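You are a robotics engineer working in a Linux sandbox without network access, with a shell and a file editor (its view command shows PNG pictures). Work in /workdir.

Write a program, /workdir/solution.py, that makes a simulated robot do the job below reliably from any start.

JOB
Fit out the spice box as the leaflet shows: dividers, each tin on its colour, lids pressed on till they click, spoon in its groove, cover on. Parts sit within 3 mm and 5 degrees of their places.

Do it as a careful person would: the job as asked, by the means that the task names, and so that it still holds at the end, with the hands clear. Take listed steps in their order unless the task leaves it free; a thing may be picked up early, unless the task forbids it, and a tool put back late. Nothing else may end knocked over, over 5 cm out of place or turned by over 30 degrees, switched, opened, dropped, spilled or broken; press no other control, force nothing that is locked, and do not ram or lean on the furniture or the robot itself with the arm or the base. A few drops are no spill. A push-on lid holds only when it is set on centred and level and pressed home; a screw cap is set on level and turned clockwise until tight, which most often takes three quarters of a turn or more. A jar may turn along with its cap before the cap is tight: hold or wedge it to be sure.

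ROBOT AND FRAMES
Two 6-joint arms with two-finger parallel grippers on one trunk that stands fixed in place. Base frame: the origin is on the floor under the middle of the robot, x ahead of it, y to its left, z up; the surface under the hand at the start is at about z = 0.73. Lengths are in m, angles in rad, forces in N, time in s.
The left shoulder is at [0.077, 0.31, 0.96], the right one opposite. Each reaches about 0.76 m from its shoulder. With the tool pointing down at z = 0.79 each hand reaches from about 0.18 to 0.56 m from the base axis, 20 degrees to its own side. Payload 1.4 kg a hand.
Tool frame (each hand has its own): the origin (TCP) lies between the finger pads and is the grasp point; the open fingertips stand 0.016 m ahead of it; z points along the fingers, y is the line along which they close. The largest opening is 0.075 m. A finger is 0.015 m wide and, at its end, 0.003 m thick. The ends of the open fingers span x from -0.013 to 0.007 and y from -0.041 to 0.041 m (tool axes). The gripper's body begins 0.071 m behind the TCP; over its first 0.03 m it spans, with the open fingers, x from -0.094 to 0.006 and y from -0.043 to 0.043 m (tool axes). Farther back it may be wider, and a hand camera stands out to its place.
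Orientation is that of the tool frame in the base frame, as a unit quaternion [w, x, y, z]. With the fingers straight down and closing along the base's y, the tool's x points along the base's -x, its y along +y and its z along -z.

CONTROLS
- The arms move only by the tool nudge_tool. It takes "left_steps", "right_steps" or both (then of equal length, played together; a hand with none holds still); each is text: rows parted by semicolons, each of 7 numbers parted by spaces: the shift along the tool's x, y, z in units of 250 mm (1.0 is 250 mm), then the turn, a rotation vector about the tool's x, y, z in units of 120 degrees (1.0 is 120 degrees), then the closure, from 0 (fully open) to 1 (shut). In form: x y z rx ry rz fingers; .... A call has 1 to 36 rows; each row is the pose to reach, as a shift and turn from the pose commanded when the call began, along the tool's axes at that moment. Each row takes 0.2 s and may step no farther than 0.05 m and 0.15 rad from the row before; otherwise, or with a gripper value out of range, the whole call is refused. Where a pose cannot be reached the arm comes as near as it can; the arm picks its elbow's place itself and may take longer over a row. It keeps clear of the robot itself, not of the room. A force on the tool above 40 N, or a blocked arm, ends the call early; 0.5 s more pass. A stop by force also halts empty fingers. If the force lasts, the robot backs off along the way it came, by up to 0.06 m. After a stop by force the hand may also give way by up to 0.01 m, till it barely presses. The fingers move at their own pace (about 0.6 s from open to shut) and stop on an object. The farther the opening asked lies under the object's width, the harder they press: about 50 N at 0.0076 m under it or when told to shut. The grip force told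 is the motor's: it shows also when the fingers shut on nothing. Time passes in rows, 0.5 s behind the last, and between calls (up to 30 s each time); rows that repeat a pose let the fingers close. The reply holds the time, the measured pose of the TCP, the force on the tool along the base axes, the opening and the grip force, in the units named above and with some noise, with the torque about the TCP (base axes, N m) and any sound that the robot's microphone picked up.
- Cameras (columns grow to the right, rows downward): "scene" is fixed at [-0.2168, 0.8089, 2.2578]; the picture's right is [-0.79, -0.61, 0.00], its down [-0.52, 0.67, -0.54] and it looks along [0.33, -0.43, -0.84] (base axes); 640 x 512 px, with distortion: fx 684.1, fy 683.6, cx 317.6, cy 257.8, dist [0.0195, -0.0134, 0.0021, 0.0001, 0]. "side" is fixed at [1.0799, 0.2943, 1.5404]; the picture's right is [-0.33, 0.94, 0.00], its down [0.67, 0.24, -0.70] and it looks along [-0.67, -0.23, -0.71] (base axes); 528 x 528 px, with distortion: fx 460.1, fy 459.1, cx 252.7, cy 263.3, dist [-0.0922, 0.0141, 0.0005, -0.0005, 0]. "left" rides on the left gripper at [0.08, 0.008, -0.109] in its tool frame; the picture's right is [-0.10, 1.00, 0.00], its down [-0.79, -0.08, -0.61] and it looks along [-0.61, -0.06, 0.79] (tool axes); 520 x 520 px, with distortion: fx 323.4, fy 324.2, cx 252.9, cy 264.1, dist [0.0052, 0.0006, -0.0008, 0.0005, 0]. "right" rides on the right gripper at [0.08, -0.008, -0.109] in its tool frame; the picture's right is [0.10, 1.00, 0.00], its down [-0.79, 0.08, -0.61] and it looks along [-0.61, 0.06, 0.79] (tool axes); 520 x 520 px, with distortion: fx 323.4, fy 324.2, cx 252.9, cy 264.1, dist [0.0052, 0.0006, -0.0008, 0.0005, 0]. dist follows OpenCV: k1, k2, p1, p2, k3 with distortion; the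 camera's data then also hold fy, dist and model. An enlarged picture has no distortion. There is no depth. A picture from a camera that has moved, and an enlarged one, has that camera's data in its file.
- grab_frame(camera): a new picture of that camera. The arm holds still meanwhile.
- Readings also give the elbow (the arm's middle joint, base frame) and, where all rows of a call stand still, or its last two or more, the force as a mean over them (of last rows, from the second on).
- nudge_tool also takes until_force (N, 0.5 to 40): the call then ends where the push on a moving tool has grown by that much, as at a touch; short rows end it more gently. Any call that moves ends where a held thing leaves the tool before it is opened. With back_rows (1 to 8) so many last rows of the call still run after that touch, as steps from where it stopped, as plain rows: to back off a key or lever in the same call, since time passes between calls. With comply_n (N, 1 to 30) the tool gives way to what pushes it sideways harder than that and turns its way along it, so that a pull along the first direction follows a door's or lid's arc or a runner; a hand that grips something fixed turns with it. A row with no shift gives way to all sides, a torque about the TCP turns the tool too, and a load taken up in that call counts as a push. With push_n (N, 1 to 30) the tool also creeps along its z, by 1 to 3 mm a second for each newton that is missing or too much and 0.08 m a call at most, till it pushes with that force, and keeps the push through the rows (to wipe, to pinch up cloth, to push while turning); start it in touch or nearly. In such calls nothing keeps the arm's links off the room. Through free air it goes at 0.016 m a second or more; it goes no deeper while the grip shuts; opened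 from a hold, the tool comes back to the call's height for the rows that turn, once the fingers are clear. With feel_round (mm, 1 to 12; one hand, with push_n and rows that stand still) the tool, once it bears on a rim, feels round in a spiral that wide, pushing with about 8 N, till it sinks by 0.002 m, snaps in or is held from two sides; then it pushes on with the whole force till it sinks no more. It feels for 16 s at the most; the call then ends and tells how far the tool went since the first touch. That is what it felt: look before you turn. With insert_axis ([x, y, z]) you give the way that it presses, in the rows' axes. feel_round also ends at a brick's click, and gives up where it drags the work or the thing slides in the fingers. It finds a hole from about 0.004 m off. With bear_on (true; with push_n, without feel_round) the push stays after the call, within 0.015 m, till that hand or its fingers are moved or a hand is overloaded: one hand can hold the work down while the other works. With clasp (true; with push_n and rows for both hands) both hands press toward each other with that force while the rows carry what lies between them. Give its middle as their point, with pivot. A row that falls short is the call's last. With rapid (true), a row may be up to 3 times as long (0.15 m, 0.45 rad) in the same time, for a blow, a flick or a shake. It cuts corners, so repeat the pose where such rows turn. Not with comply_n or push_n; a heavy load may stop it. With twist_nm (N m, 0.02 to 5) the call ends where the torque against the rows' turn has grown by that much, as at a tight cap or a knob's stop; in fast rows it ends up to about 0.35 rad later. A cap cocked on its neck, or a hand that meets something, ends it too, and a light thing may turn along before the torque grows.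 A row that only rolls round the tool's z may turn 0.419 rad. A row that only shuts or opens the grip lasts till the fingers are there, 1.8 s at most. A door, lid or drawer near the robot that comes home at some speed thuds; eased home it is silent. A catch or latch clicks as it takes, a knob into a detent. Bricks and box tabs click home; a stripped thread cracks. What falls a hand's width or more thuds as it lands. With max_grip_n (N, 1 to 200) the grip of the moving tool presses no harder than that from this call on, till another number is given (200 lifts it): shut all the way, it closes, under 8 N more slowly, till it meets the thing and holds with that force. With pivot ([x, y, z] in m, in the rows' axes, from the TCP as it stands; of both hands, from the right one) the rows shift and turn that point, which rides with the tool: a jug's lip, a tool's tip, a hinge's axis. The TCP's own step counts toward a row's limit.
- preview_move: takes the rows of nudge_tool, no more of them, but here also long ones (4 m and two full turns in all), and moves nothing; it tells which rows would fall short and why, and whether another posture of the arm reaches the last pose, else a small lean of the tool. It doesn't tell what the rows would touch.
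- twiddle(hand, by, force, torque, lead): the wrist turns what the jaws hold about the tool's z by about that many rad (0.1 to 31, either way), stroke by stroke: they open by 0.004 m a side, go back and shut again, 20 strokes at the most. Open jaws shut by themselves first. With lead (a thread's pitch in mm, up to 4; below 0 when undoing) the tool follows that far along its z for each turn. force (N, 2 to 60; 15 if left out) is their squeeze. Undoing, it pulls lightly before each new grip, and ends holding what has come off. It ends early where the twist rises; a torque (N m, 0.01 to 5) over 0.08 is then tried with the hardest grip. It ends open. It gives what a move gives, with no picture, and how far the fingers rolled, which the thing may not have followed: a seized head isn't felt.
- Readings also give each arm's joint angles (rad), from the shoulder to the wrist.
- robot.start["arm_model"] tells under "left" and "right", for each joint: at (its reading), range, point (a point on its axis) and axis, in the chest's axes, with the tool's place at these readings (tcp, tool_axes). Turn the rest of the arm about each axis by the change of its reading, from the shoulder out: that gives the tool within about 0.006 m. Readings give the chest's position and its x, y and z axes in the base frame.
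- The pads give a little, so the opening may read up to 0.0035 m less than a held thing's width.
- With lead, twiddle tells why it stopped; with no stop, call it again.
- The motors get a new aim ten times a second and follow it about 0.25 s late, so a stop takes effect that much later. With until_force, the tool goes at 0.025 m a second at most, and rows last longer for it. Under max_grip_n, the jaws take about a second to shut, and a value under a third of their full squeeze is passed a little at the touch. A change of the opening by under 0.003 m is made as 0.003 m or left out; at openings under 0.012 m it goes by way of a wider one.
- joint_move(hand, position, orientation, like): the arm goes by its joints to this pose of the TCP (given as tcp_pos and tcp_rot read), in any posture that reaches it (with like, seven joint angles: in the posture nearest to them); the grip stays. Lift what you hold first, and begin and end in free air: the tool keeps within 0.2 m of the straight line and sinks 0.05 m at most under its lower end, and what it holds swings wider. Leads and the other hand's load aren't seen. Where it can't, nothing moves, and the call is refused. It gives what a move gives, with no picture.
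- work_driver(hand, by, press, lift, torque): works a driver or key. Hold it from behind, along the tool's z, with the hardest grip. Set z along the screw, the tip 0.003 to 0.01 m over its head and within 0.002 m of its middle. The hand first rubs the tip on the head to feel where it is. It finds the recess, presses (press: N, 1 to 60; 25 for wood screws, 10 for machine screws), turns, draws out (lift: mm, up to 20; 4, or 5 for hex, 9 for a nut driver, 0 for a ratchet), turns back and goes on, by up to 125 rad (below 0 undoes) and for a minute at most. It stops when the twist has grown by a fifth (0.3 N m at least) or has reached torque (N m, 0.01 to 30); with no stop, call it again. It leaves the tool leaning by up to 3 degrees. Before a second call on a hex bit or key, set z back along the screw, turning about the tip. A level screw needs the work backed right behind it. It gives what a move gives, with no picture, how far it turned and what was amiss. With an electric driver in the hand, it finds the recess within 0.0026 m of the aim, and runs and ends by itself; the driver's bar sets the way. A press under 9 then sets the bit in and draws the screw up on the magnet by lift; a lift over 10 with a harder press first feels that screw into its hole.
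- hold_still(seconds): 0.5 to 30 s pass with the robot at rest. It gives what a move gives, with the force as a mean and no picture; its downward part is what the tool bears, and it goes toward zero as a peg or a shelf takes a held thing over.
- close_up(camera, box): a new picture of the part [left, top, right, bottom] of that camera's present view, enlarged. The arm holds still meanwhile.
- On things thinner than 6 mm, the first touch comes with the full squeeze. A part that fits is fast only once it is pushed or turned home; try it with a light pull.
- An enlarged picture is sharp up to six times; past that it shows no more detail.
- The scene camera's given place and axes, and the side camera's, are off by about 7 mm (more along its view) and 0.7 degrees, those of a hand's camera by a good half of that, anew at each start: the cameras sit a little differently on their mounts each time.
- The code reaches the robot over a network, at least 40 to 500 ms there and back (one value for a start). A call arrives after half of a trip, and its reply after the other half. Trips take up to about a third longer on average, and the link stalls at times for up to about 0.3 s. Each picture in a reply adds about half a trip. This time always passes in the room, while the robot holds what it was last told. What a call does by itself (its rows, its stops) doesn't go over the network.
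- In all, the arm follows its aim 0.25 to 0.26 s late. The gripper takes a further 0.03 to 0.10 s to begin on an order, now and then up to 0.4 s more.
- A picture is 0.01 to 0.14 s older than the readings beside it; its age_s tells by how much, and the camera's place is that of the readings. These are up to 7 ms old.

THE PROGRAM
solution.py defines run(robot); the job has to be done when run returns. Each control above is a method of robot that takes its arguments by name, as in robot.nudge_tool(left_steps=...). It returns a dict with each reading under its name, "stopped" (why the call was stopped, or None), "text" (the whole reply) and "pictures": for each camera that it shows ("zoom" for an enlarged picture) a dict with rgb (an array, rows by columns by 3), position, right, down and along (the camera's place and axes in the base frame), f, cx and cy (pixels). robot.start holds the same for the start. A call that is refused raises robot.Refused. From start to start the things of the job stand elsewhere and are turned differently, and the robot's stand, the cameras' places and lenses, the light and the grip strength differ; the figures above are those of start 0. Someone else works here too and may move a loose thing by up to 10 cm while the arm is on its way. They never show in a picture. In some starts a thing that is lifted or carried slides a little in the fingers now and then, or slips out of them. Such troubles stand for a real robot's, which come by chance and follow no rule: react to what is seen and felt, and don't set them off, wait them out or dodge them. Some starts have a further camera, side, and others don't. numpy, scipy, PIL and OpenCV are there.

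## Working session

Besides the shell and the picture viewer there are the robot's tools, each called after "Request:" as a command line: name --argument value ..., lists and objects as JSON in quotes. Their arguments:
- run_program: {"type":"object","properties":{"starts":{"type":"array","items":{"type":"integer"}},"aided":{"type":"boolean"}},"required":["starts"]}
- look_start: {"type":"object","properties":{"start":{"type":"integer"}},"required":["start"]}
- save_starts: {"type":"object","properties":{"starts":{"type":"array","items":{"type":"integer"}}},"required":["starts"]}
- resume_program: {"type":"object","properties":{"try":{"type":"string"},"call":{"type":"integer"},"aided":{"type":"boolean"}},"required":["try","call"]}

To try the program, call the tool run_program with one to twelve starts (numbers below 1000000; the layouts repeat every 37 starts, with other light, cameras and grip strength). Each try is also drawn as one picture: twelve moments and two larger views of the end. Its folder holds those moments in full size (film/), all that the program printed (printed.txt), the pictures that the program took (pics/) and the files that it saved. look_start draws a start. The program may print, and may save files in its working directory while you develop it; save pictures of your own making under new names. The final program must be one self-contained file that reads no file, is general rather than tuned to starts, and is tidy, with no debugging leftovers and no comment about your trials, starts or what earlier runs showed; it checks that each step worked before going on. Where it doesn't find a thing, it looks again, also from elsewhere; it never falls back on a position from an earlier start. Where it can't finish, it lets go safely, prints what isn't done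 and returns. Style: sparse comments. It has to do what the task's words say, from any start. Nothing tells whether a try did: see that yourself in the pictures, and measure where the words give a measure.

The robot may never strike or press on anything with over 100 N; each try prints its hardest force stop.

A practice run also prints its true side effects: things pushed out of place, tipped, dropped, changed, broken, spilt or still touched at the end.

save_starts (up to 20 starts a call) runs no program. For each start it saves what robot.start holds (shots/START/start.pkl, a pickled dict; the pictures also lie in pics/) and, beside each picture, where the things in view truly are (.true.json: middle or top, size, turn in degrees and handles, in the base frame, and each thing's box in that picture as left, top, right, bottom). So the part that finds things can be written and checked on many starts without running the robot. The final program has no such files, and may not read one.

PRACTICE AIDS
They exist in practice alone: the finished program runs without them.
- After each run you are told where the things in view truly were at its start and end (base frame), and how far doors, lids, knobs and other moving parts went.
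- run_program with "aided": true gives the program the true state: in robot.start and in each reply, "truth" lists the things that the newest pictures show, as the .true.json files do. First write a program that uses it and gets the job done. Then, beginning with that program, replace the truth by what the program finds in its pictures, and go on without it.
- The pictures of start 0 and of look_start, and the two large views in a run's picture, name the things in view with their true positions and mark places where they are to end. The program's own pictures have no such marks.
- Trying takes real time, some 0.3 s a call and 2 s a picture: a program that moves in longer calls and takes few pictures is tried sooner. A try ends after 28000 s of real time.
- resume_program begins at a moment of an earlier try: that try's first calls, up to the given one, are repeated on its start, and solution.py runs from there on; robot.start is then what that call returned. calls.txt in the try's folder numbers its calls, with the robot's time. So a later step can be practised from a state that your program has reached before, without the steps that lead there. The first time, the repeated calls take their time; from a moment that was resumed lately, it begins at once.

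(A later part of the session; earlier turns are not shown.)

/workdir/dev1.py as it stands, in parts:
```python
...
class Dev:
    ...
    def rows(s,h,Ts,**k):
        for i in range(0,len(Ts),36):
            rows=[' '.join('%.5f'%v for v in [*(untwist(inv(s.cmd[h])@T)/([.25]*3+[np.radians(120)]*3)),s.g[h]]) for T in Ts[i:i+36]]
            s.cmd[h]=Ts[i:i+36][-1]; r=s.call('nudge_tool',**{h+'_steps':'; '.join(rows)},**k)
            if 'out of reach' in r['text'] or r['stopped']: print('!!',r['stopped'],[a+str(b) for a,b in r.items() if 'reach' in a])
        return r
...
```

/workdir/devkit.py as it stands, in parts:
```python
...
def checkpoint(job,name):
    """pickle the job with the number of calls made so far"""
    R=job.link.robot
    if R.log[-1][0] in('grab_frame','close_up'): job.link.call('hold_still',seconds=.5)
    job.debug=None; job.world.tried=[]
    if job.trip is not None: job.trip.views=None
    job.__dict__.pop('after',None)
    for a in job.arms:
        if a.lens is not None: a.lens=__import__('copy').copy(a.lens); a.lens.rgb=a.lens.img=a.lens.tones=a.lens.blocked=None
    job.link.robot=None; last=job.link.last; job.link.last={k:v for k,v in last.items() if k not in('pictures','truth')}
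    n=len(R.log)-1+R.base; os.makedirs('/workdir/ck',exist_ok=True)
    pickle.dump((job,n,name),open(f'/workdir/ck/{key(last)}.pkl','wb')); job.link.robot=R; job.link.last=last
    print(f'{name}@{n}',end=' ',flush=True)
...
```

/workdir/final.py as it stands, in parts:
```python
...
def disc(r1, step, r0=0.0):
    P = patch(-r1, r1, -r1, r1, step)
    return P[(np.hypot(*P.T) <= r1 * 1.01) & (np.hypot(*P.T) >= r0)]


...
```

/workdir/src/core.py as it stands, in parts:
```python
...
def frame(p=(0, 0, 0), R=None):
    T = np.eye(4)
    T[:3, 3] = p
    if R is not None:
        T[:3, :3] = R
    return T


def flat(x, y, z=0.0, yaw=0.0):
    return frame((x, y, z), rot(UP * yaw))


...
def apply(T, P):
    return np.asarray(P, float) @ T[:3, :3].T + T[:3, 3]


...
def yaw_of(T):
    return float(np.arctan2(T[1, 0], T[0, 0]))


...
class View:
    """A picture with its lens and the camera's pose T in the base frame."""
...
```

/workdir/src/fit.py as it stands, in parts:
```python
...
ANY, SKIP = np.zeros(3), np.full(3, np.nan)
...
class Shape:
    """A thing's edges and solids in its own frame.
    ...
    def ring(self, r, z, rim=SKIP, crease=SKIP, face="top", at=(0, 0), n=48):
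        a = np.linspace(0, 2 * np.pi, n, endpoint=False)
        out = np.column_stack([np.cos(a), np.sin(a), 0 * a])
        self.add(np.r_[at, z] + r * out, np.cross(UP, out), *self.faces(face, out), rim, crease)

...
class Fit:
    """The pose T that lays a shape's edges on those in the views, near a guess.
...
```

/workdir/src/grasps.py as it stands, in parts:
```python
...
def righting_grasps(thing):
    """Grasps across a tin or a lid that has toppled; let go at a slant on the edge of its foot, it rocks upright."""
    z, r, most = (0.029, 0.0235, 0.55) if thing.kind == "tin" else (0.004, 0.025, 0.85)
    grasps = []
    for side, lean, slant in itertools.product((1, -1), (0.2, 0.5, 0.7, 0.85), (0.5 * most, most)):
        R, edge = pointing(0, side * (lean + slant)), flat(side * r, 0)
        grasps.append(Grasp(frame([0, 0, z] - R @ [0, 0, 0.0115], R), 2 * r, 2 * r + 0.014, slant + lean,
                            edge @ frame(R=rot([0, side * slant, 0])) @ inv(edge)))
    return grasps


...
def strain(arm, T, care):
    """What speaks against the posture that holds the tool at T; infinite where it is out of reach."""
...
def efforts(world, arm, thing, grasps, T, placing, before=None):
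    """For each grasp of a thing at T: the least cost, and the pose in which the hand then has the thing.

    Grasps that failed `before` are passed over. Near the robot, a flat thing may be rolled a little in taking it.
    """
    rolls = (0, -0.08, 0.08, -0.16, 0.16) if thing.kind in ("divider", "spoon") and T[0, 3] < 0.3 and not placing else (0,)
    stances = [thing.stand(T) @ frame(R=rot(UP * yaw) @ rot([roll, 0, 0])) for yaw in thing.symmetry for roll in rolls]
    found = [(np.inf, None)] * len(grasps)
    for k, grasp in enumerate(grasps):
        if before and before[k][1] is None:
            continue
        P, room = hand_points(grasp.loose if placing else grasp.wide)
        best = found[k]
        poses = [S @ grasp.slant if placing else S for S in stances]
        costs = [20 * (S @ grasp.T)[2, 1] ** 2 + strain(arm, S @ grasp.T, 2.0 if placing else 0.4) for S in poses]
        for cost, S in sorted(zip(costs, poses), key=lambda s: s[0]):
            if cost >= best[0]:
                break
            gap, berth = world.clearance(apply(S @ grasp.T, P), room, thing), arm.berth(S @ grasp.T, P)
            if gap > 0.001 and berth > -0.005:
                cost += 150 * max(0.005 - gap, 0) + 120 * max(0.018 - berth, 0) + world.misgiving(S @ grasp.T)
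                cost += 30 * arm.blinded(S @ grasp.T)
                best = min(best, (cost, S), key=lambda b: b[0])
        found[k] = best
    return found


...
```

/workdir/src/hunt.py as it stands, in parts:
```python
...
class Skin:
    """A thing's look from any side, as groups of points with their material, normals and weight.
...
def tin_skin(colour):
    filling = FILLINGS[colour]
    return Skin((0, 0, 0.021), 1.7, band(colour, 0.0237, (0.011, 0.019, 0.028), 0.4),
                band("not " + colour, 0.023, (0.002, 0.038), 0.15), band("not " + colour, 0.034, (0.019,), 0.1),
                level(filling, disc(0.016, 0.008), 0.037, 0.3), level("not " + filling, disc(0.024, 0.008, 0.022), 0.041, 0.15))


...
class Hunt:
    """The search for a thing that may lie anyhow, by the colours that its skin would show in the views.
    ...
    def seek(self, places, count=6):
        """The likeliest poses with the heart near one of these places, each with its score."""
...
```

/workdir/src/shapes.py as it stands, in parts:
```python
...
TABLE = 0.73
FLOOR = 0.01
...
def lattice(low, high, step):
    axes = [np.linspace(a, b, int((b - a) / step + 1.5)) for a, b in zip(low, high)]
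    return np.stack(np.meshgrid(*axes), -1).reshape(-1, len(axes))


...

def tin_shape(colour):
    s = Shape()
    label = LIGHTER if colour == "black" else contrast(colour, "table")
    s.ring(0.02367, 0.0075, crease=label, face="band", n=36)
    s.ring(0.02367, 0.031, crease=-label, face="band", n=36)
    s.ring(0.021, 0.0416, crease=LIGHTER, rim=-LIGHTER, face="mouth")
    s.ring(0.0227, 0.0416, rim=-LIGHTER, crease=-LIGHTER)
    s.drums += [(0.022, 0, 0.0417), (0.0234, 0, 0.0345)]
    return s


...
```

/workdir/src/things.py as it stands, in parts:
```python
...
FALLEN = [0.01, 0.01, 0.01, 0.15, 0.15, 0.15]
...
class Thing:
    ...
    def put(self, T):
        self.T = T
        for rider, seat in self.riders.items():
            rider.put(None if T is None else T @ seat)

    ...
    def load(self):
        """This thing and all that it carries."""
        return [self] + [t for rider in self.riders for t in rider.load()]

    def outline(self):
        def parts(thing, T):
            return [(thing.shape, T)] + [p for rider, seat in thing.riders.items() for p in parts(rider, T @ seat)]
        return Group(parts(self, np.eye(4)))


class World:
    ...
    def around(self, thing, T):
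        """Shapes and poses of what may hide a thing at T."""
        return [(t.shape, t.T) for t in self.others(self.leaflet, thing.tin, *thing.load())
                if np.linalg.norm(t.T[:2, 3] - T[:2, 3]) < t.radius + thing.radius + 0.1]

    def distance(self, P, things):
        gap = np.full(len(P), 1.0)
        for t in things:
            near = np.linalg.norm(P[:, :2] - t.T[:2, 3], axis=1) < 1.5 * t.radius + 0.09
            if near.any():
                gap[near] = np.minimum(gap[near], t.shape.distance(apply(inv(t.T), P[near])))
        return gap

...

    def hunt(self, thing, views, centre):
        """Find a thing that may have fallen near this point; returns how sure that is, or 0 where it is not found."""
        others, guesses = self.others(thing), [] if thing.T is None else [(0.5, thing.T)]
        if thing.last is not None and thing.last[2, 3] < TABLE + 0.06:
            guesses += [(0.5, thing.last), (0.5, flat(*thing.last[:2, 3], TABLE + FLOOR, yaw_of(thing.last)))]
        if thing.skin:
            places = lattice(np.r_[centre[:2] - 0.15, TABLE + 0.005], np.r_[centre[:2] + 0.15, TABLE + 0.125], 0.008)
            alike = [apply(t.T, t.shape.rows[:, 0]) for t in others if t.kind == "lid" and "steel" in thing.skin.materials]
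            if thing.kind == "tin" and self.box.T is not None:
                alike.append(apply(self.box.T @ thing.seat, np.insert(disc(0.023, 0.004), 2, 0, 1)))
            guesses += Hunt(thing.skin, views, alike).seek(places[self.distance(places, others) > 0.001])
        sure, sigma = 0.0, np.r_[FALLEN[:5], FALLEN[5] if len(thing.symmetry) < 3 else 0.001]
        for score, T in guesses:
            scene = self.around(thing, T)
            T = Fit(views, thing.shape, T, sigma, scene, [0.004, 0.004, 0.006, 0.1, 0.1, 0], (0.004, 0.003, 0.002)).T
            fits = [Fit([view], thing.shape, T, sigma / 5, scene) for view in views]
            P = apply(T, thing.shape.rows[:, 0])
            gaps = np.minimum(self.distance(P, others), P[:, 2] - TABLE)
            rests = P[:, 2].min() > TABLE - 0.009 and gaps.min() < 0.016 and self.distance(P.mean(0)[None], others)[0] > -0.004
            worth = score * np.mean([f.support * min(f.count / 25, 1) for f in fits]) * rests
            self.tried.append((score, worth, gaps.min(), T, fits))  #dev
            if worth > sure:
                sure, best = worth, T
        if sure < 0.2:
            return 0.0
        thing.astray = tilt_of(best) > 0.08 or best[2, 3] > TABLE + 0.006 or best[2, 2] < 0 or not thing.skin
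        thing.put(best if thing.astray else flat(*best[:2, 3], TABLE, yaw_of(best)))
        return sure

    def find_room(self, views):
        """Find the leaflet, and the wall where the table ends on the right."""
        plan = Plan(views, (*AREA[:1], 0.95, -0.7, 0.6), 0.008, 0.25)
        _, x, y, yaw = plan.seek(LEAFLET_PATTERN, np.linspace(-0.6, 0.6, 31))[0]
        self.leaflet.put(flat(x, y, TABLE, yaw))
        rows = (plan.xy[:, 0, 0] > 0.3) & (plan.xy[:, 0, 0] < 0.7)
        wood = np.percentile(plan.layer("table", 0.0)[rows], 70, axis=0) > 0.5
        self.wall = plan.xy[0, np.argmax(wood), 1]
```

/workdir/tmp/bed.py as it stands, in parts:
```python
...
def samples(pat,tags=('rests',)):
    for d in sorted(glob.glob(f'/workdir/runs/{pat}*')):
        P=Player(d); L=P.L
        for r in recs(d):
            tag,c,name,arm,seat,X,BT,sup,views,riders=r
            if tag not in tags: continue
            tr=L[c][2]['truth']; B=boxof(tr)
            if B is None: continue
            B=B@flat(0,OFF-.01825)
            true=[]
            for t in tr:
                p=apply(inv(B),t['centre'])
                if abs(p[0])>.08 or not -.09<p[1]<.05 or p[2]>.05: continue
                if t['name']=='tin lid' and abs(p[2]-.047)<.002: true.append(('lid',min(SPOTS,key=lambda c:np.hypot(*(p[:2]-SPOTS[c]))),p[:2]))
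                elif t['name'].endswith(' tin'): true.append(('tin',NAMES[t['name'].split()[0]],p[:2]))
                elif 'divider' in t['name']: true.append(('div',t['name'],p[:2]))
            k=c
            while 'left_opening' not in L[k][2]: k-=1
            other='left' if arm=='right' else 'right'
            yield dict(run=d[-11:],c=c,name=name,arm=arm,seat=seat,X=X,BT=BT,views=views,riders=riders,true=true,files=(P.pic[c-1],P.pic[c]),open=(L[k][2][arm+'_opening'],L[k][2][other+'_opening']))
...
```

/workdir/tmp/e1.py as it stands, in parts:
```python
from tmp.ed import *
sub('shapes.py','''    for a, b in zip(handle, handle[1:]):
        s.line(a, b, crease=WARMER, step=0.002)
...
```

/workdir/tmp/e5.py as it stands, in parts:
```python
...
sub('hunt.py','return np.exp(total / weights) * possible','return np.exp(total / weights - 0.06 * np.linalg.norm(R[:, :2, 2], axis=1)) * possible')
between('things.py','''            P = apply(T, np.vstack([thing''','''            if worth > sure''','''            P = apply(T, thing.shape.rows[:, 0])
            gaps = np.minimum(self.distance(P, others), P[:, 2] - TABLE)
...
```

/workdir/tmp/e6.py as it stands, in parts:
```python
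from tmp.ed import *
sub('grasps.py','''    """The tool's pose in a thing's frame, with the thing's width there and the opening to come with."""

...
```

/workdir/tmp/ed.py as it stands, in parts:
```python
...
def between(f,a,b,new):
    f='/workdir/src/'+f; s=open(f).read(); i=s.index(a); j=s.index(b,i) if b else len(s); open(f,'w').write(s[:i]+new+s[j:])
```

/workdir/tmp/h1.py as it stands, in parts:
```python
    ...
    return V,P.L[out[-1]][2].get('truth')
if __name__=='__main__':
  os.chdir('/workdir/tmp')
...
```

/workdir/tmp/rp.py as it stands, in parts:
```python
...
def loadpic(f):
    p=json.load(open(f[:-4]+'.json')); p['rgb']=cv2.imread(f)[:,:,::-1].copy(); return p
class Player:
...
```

```bash
cd /workdir; cat > tmp/e7.py <<'E'
from tmp.ed import *
sub('grasps.py','2 * r + 0.014, slant + lean,','2 * r + 0.014, slant + lean ** 2,')
sub('grasps.py','''        costs = [20 * (S @ grasp.T)[2, 1] ** 2 + strain(arm, S @ grasp.T, 2.0 if placing else 0.4) for S in poses]
''','''        askew = [0, 20, 0] if placing or not thing.astray else [1.5, 20, 0]
        costs = [askew @ (S @ grasp.T)[2, :3] ** 2 + strain(arm, S @ grasp.T, 2.0 if placing else 0.4) for S in poses]
''')
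sub('shapes.py','''def tin_shape(colour):
    s = Shape()
''','''def tin_shape(colour, whole=False):
    """A tin; `whole` adds the edges that tell its ends apart when it lies on its side."""
    s = Shape()
''')
sub('shapes.py','''    s.drums += [(0.022, 0, 0.0417)''','''    if whole:
        s.ring(0.0235, 0, rim=ANY, crease=ANY, face="foot", n=36)
        s.ring(0.0233, 0.0347, crease=ANY, face="band", n=36)
        s.walls.append((0.0237, 0.009, 0.03, label))
    s.drums += [(0.022, 0, 0.0417)''')
sub('things.py','''    def outline(self):
        def parts''','''    def turned_round(self, T):
        """The pose with the ends of a tin swapped, and its label where it was."""
        return T @ frame([0, 0, 0.0385], rot([np.pi, 0, 0]))

    def outline(self):
        if self.kind == "tin" and self.astray:
            return tin_shape(self.colour, True)

        def parts''')
between('things.py','''    def hunt(self, thing''','''    def find_room''','''    def guesses(self, thing, views, centre):
        """Poses near this point in which a thing may have come to rest, each with a score."""
        others, found = self.others(thing), [] if thing.T is None else [(0.7, thing.T)]
        if thing.last is not None and thing.last[2, 3] < TABLE + 0.06:
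            found += [(0.7, thing.last), (0.7, flat(*thing.last[:2, 3], TABLE + FLOOR, yaw_of(thing.last)))]
        if thing.skin:
            places = lattice(np.r_[centre[:2] - 0.15, TABLE + 0.005], np.r_[centre[:2] + 0.15, TABLE + 0.125], 0.008)
            alike = [apply(t.T, t.shape.rows[:, 0]) for t in others if t.kind == "lid" and "steel" in thing.skin.materials]
            if thing.kind == "tin":
                found.append((0.7, self.box.T @ thing.seat))
                alike.append(apply(self.box.T @ thing.seat, np.insert(disc(0.023, 0.004), 2, 0, 1)))
            found += Hunt(thing.skin, views, alike).seek(places[self.distance(places, others) > 0.001])
        return found

    def hunt(self, thing, views, centre):
        """Find a thing that may have fallen near this point; returns how sure that is, or 0 where it is not found."""
        others, thing.astray = self.others(thing), True
        sigma, shape = np.r_[FALLEN[:5], FALLEN[5] if len(thing.symmetry) < 3 else 0.001], thing.outline()

        def tried(score, T):
            scene = self.around(thing, T)
            for search in ([0.004, 0.004, 0.006, 0.1, 0.1, 0], [0.002, 0.002, 0.002, 0.05, 0.05, 0]):
                T = Fit(views, shape, T, sigma, scene, search, (0.004, 0.003, 0.002)).T
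            fits = [Fit([view], shape, T, sigma / 5, scene) for view in views]
            P = apply(T, thing.shape.rows[:, 0])
            gaps = np.minimum(self.distance(P, others), P[:, 2] - TABLE)
            rests = P[:, 2].min() > TABLE - 0.009 and gaps.min() < 0.016 and self.distance(P.mean(0)[None], others) > -0.004
            worth = score * sum(f.count for f in fits) / (sum(f.sought for f in fits) + 20) * bool(rests)
            self.tried.append((score, worth, gaps.min(), T, fits))  #dev
            return worth, score, T

        found = [tried(*guess) for guess in self.guesses(thing, views, centre)]
        sure, score, T = max(found, key=lambda f: f[0], default=(0, 0, None))
        if sure and thing.kind == "tin" and T[2, 2] < 0.5:
            sure, score, T = max((sure, score, T), tried(score, thing.turned_round(T)), key=lambda f: f[0])
        if sure < 0.28:
            thing.astray = False
            return 0.0
        thing.astray = T[2, 2] < np.cos(0.08) or T[2, 3] > TABLE + 0.006 or not thing.skin
        thing.put(T if thing.astray else flat(*T[:2, 3], TABLE, yaw_of(T)))
        return sure

''')
sub('hunt.py','return Skin((0, 0, 0.021), 1.7,','return Skin((0, 0, 0.021), 2.0,')
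E
./py tmp/e7.py; cat > tmp/h3.py <<'E'
"""h3.py RUNGLOB [kind] [step]: run the hunt again on the recorded views"""
from tmp.h1 import *
from tmp.ev import recs
def hunts(d):
    f=open(d+'/hunt.pkl','rb'); out=[]
    while True:
        try: out.append(pickle.load(f))
        except EOFError: return out
def cases(pat,kind=None,step=1):
    for d in sorted(glob.glob(f'/workdir/runs/{pat}')):
        if not os.path.exists(d+'/hunt.pkl'): continue
        P=Player(d); J=Job(P); W=J.world
        for c,k,centre,last,vs,Ts in hunts(d)[::step]:
            th=W.things[k]
            if kind and th.kind!=kind: continue
            idx=[i for i in sorted(P.pic) if i+P.base<=c and P.L[i][0]=='grab_frame'][-len(vs):]; V=[]
            for i,(T,tool,op,bl) in zip(idx,vs):
                v=View(loadpic(P.pic[i])); v.T,v.tool,v.blocked=T,tool,bl.astype(np.uint8); V.append(v)
            for t,T in zip(W.things,Ts): t.T=T; t.riders={}
            th.T=None; th.last=last if last is not None and last[2,3]>TABLE+.06 else None
            name=NAMES[th.colour] if th.kind=='tin' else dict(lid='tin lid',spoon='spoon',cover='cover',divider='divider')[th.kind]
            tr=[t for l in P.L[:idx[-1]+1] for t in l[2].get('truth',[]) if name in t['name']][-1:] if th.kind!='lid' else [t for i in idx for t in P.L[i][2].get('truth',[]) if name in t['name']]
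            yield os.path.basename(d),c,W,th,V,centre,tr
if __name__=='__main__':
    for d,c,W,th,V,centre,tr in cases(sys.argv[1],*sys.argv[2:3],*map(int,sys.argv[3:4])):
        W.tried=[]; sure=W.hunt(th,V,centre); s=sorted((t[1] for t in W.tried),reverse=True)
        if not sure: print(d,c,th.name,'none %.2f'%s[0],'dist %.2f'%min([np.linalg.norm(np.subtract(t['centre'],centre)[:2]) for t in tr] or [9])); continue
        p=apply(th.T,[0,0,dict(tin=.021,lid=.0117,spoon=.003,cover=.038,divider=.013)[th.kind]]); t=min(tr,key=lambda t:np.linalg.norm(p-t['centre']))
        rival=max([x[1] for x in W.tried if x[3][:3,2]@th.T[:3,2]<.8 or np.linalg.norm(x[3][:3,3]-th.T[:3,3])>.02] or [0])
        print(d,c,th.name,'%.2f (%.2f)'%(sure,rival),(p-t['centre'])*1e3,'tilt %.0f/%d'%(np.degrees(np.arccos(th.T[2,2])),t['tilt']),'axis %.0f'%np.degrees(np.arctan2(th.T[1,2],th.T[0,2])),'yaw',t['yaw'],flush=True)
E
(./py tmp/h3.py '045_start[0-3]' tin 2 > tmp/a.txt 2>&1 &  ./py tmp/h3.py '045_start1?' tin 2 > tmp/b.txt 2>&1; ./py tmp/h3.py '045_start[67]' tin 3 >> tmp/b.txt 2>&1; wait); cat tmp/a.txt tmp/b.txt
```

```text
045_start0 153 red tin 0.44 (0.20) [-5.9 -1.1  0. ] tilt 55/56 axis 86 yaw -83.0
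045_start1 149 red tin 0.48 (0.33) [-7.8  3.9 -0.6] tilt 89/90 axis -116 yaw -26.0
045_start1 157 red tin 0.41 (0.36) [-7.6  2.8  0.2] tilt 91/90 axis -116 yaw -26.0
045_start1 165 red tin 0.37 (0.36) [-8.1  3.5 -0.1] tilt 90/90 axis -116 yaw -26.0
045_start1 173 red tin 0.37 (0.33) [-8.4  2.7  1. ] tilt 89/90 axis -116 yaw -26.0
045_start1 181 red tin 0.38 (0.36) [-8.   2.7  0.3] tilt 89/90 axis -116 yaw -26.0
045_start1 189 red tin 0.40 (0.38) [-8.3  3.3  0.5] tilt 90/90 axis -116 yaw -26.0
045_start1 197 red tin 0.37 (0.33) [-8.1  3.2  0. ] tilt 89/90 axis -116 yaw -26.0
045_start3 151 red tin 0.32 (0.31) [-10.9   6.   -4.5] tilt 96/90 axis 3 yaw 102.0
045_start3 160 red tin 0.41 (0.33) [-12.1  -0.2   1.1] tilt 89/90 axis -167 yaw 102.0
045_start3 168 red tin 0.40 (0.35) [-12.1  -0.1   2. ] tilt 90/90 axis -168 yaw 102.0
045_start3 176 red tin 0.42 (0.36) [-12.7  -0.4   1.1] tilt 88/90 axis -167 yaw 102.0
045_start3 184 red tin 0.42 (0.34) [-12.   -0.1   0.9] tilt 89/90 axis -167 yaw 102.0
045_start3 192 red tin 0.36 (0.34) [-7.5 -0.5 -4.2] tilt 97/90 axis 10 yaw 102.0
045_start3 200 red tin 0.34 (0.34) [-8.  -0.8 -3.9] tilt 97/90 axis 9 yaw 102.0
045_start10 279 blue tin 0.46 (0.31) [ 3.8 -2.6  0. ] tilt 0/0 axis 0 yaw 16.0
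045_start12 159 red tin 0.32 (0.25) [-11.4  -1.6  -4.2] tilt 92/90 axis -71 yaw -156.0
045_start12 173 red tin none 0.28 dist 0.02
045_start12 181 red tin 0.28 (0.24) [-10.1  -4.4   1.6] tilt 110/90 axis 109 yaw -156.0
045_start12 189 red tin 0.34 (0.27) [-9.8 -5.2  2.8] tilt 103/90 axis 113 yaw -156.0
045_start12 197 red tin 0.34 (0.28) [-9.6 -6.   2.5] tilt 104/90 axis 114 yaw -156.0
045_start12 205 red tin 0.32 (0.25) [-9.6 -5.   2.5] tilt 103/90 axis 112 yaw -156.0
045_start14 165 red tin 0.36 (0.32) [-2.  -1.2 -2.9] tilt 95/90 axis -92 yaw -5.0
045_start14 173 red tin 0.46 (0.28) [-2.8 -3.3 -1. ] tilt 89/90 axis -94 yaw -5.0
045_start14 181 red tin 0.47 (0.30) [-2.9 -3.5 -1.1] tilt 88/90 axis -94 yaw -5.0
045_start14 189 red tin 0.38 (0.31) [-2.  -1.7 -3. ] tilt 94/90 axis -92 yaw -5.0
045_start14 197 red tin 0.46 (0.32) [-2.7 -3.5 -1.5] tilt 89/90 axis -94 yaw -5.0
045_start14 205 red tin 0.44 (0.29) [-3.  -3.1 -0.7] tilt 90/90 axis -94 yaw -5.0
045_start15 186 yellow tin 0.48 (0.31) [13.4 -0.3  0. ] tilt 0/0 axis 0 yaw -117.0
045_start6 248 blue tin none 0.26 dist 0.12
045_start6 260 blue tin none 0.13 dist 0.27
045_start6 275 blue tin none 0.17 dist 0.54
045_start6 290 blue tin none 0.19 dist 0.53
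045_start6 307 blue tin none 0.18 dist 0.15
045_start6 319 blue tin none 0.15 dist 0.27
045_start7 186 yellow tin 0.34 (0.27) [1.  0.9 1. ] tilt 89/90 axis -90 yaw -1.0
045_start7 198 yellow tin 0.39 (0.28) [0.5 1.6 1.2] tilt 91/90 axis -91 yaw -1.0
045_start7 210 yellow tin 0.39 (0.22) [0.6 2.6 1.6] tilt 94/90 axis -90 yaw -1.0
045_start7 222 yellow tin 0.39 (0.30) [0.6 2.9 1.8] tilt 92/90 axis -95 yaw -1.0
045_start7 234 yellow tin 0.41 (0.31) [0.4 1.8 1.4] tilt 91/90 axis -91 yaw -1.0
```

```bash
cd /workdir; ls; wc -l src/*.py; ls runs | tail -12
```

```text
__pycache__
aims.py
build.py
ck
ck_old
dev0.py
dev1.py
devkit.py
drops.py
dry.py
dv.py
final.py
lg.py
off.py
pics
pipeline.py
py
runs
shots
solution.py
src
src_v1
src_v2
src_v3
src_v4
start0
tmp
   285 src/arm.py
    57 src/calib.py
   150 src/core.py
   107 src/find.py
   217 src/fit.py
   169 src/grasps.py
   109 src/hunt.py
   811 src/job.py
    80 src/kin.py
    14 src/main.py
    48 src/plan0.py
   176 src/shapes.py
   242 src/things.py
    51 src/tones.py
  2516 total
044_start62
044_start65
044_start69
045_start0
045_start1
045_start10
045_start12
045_start14
045_start15
045_start3
045_start6
045_start7
```

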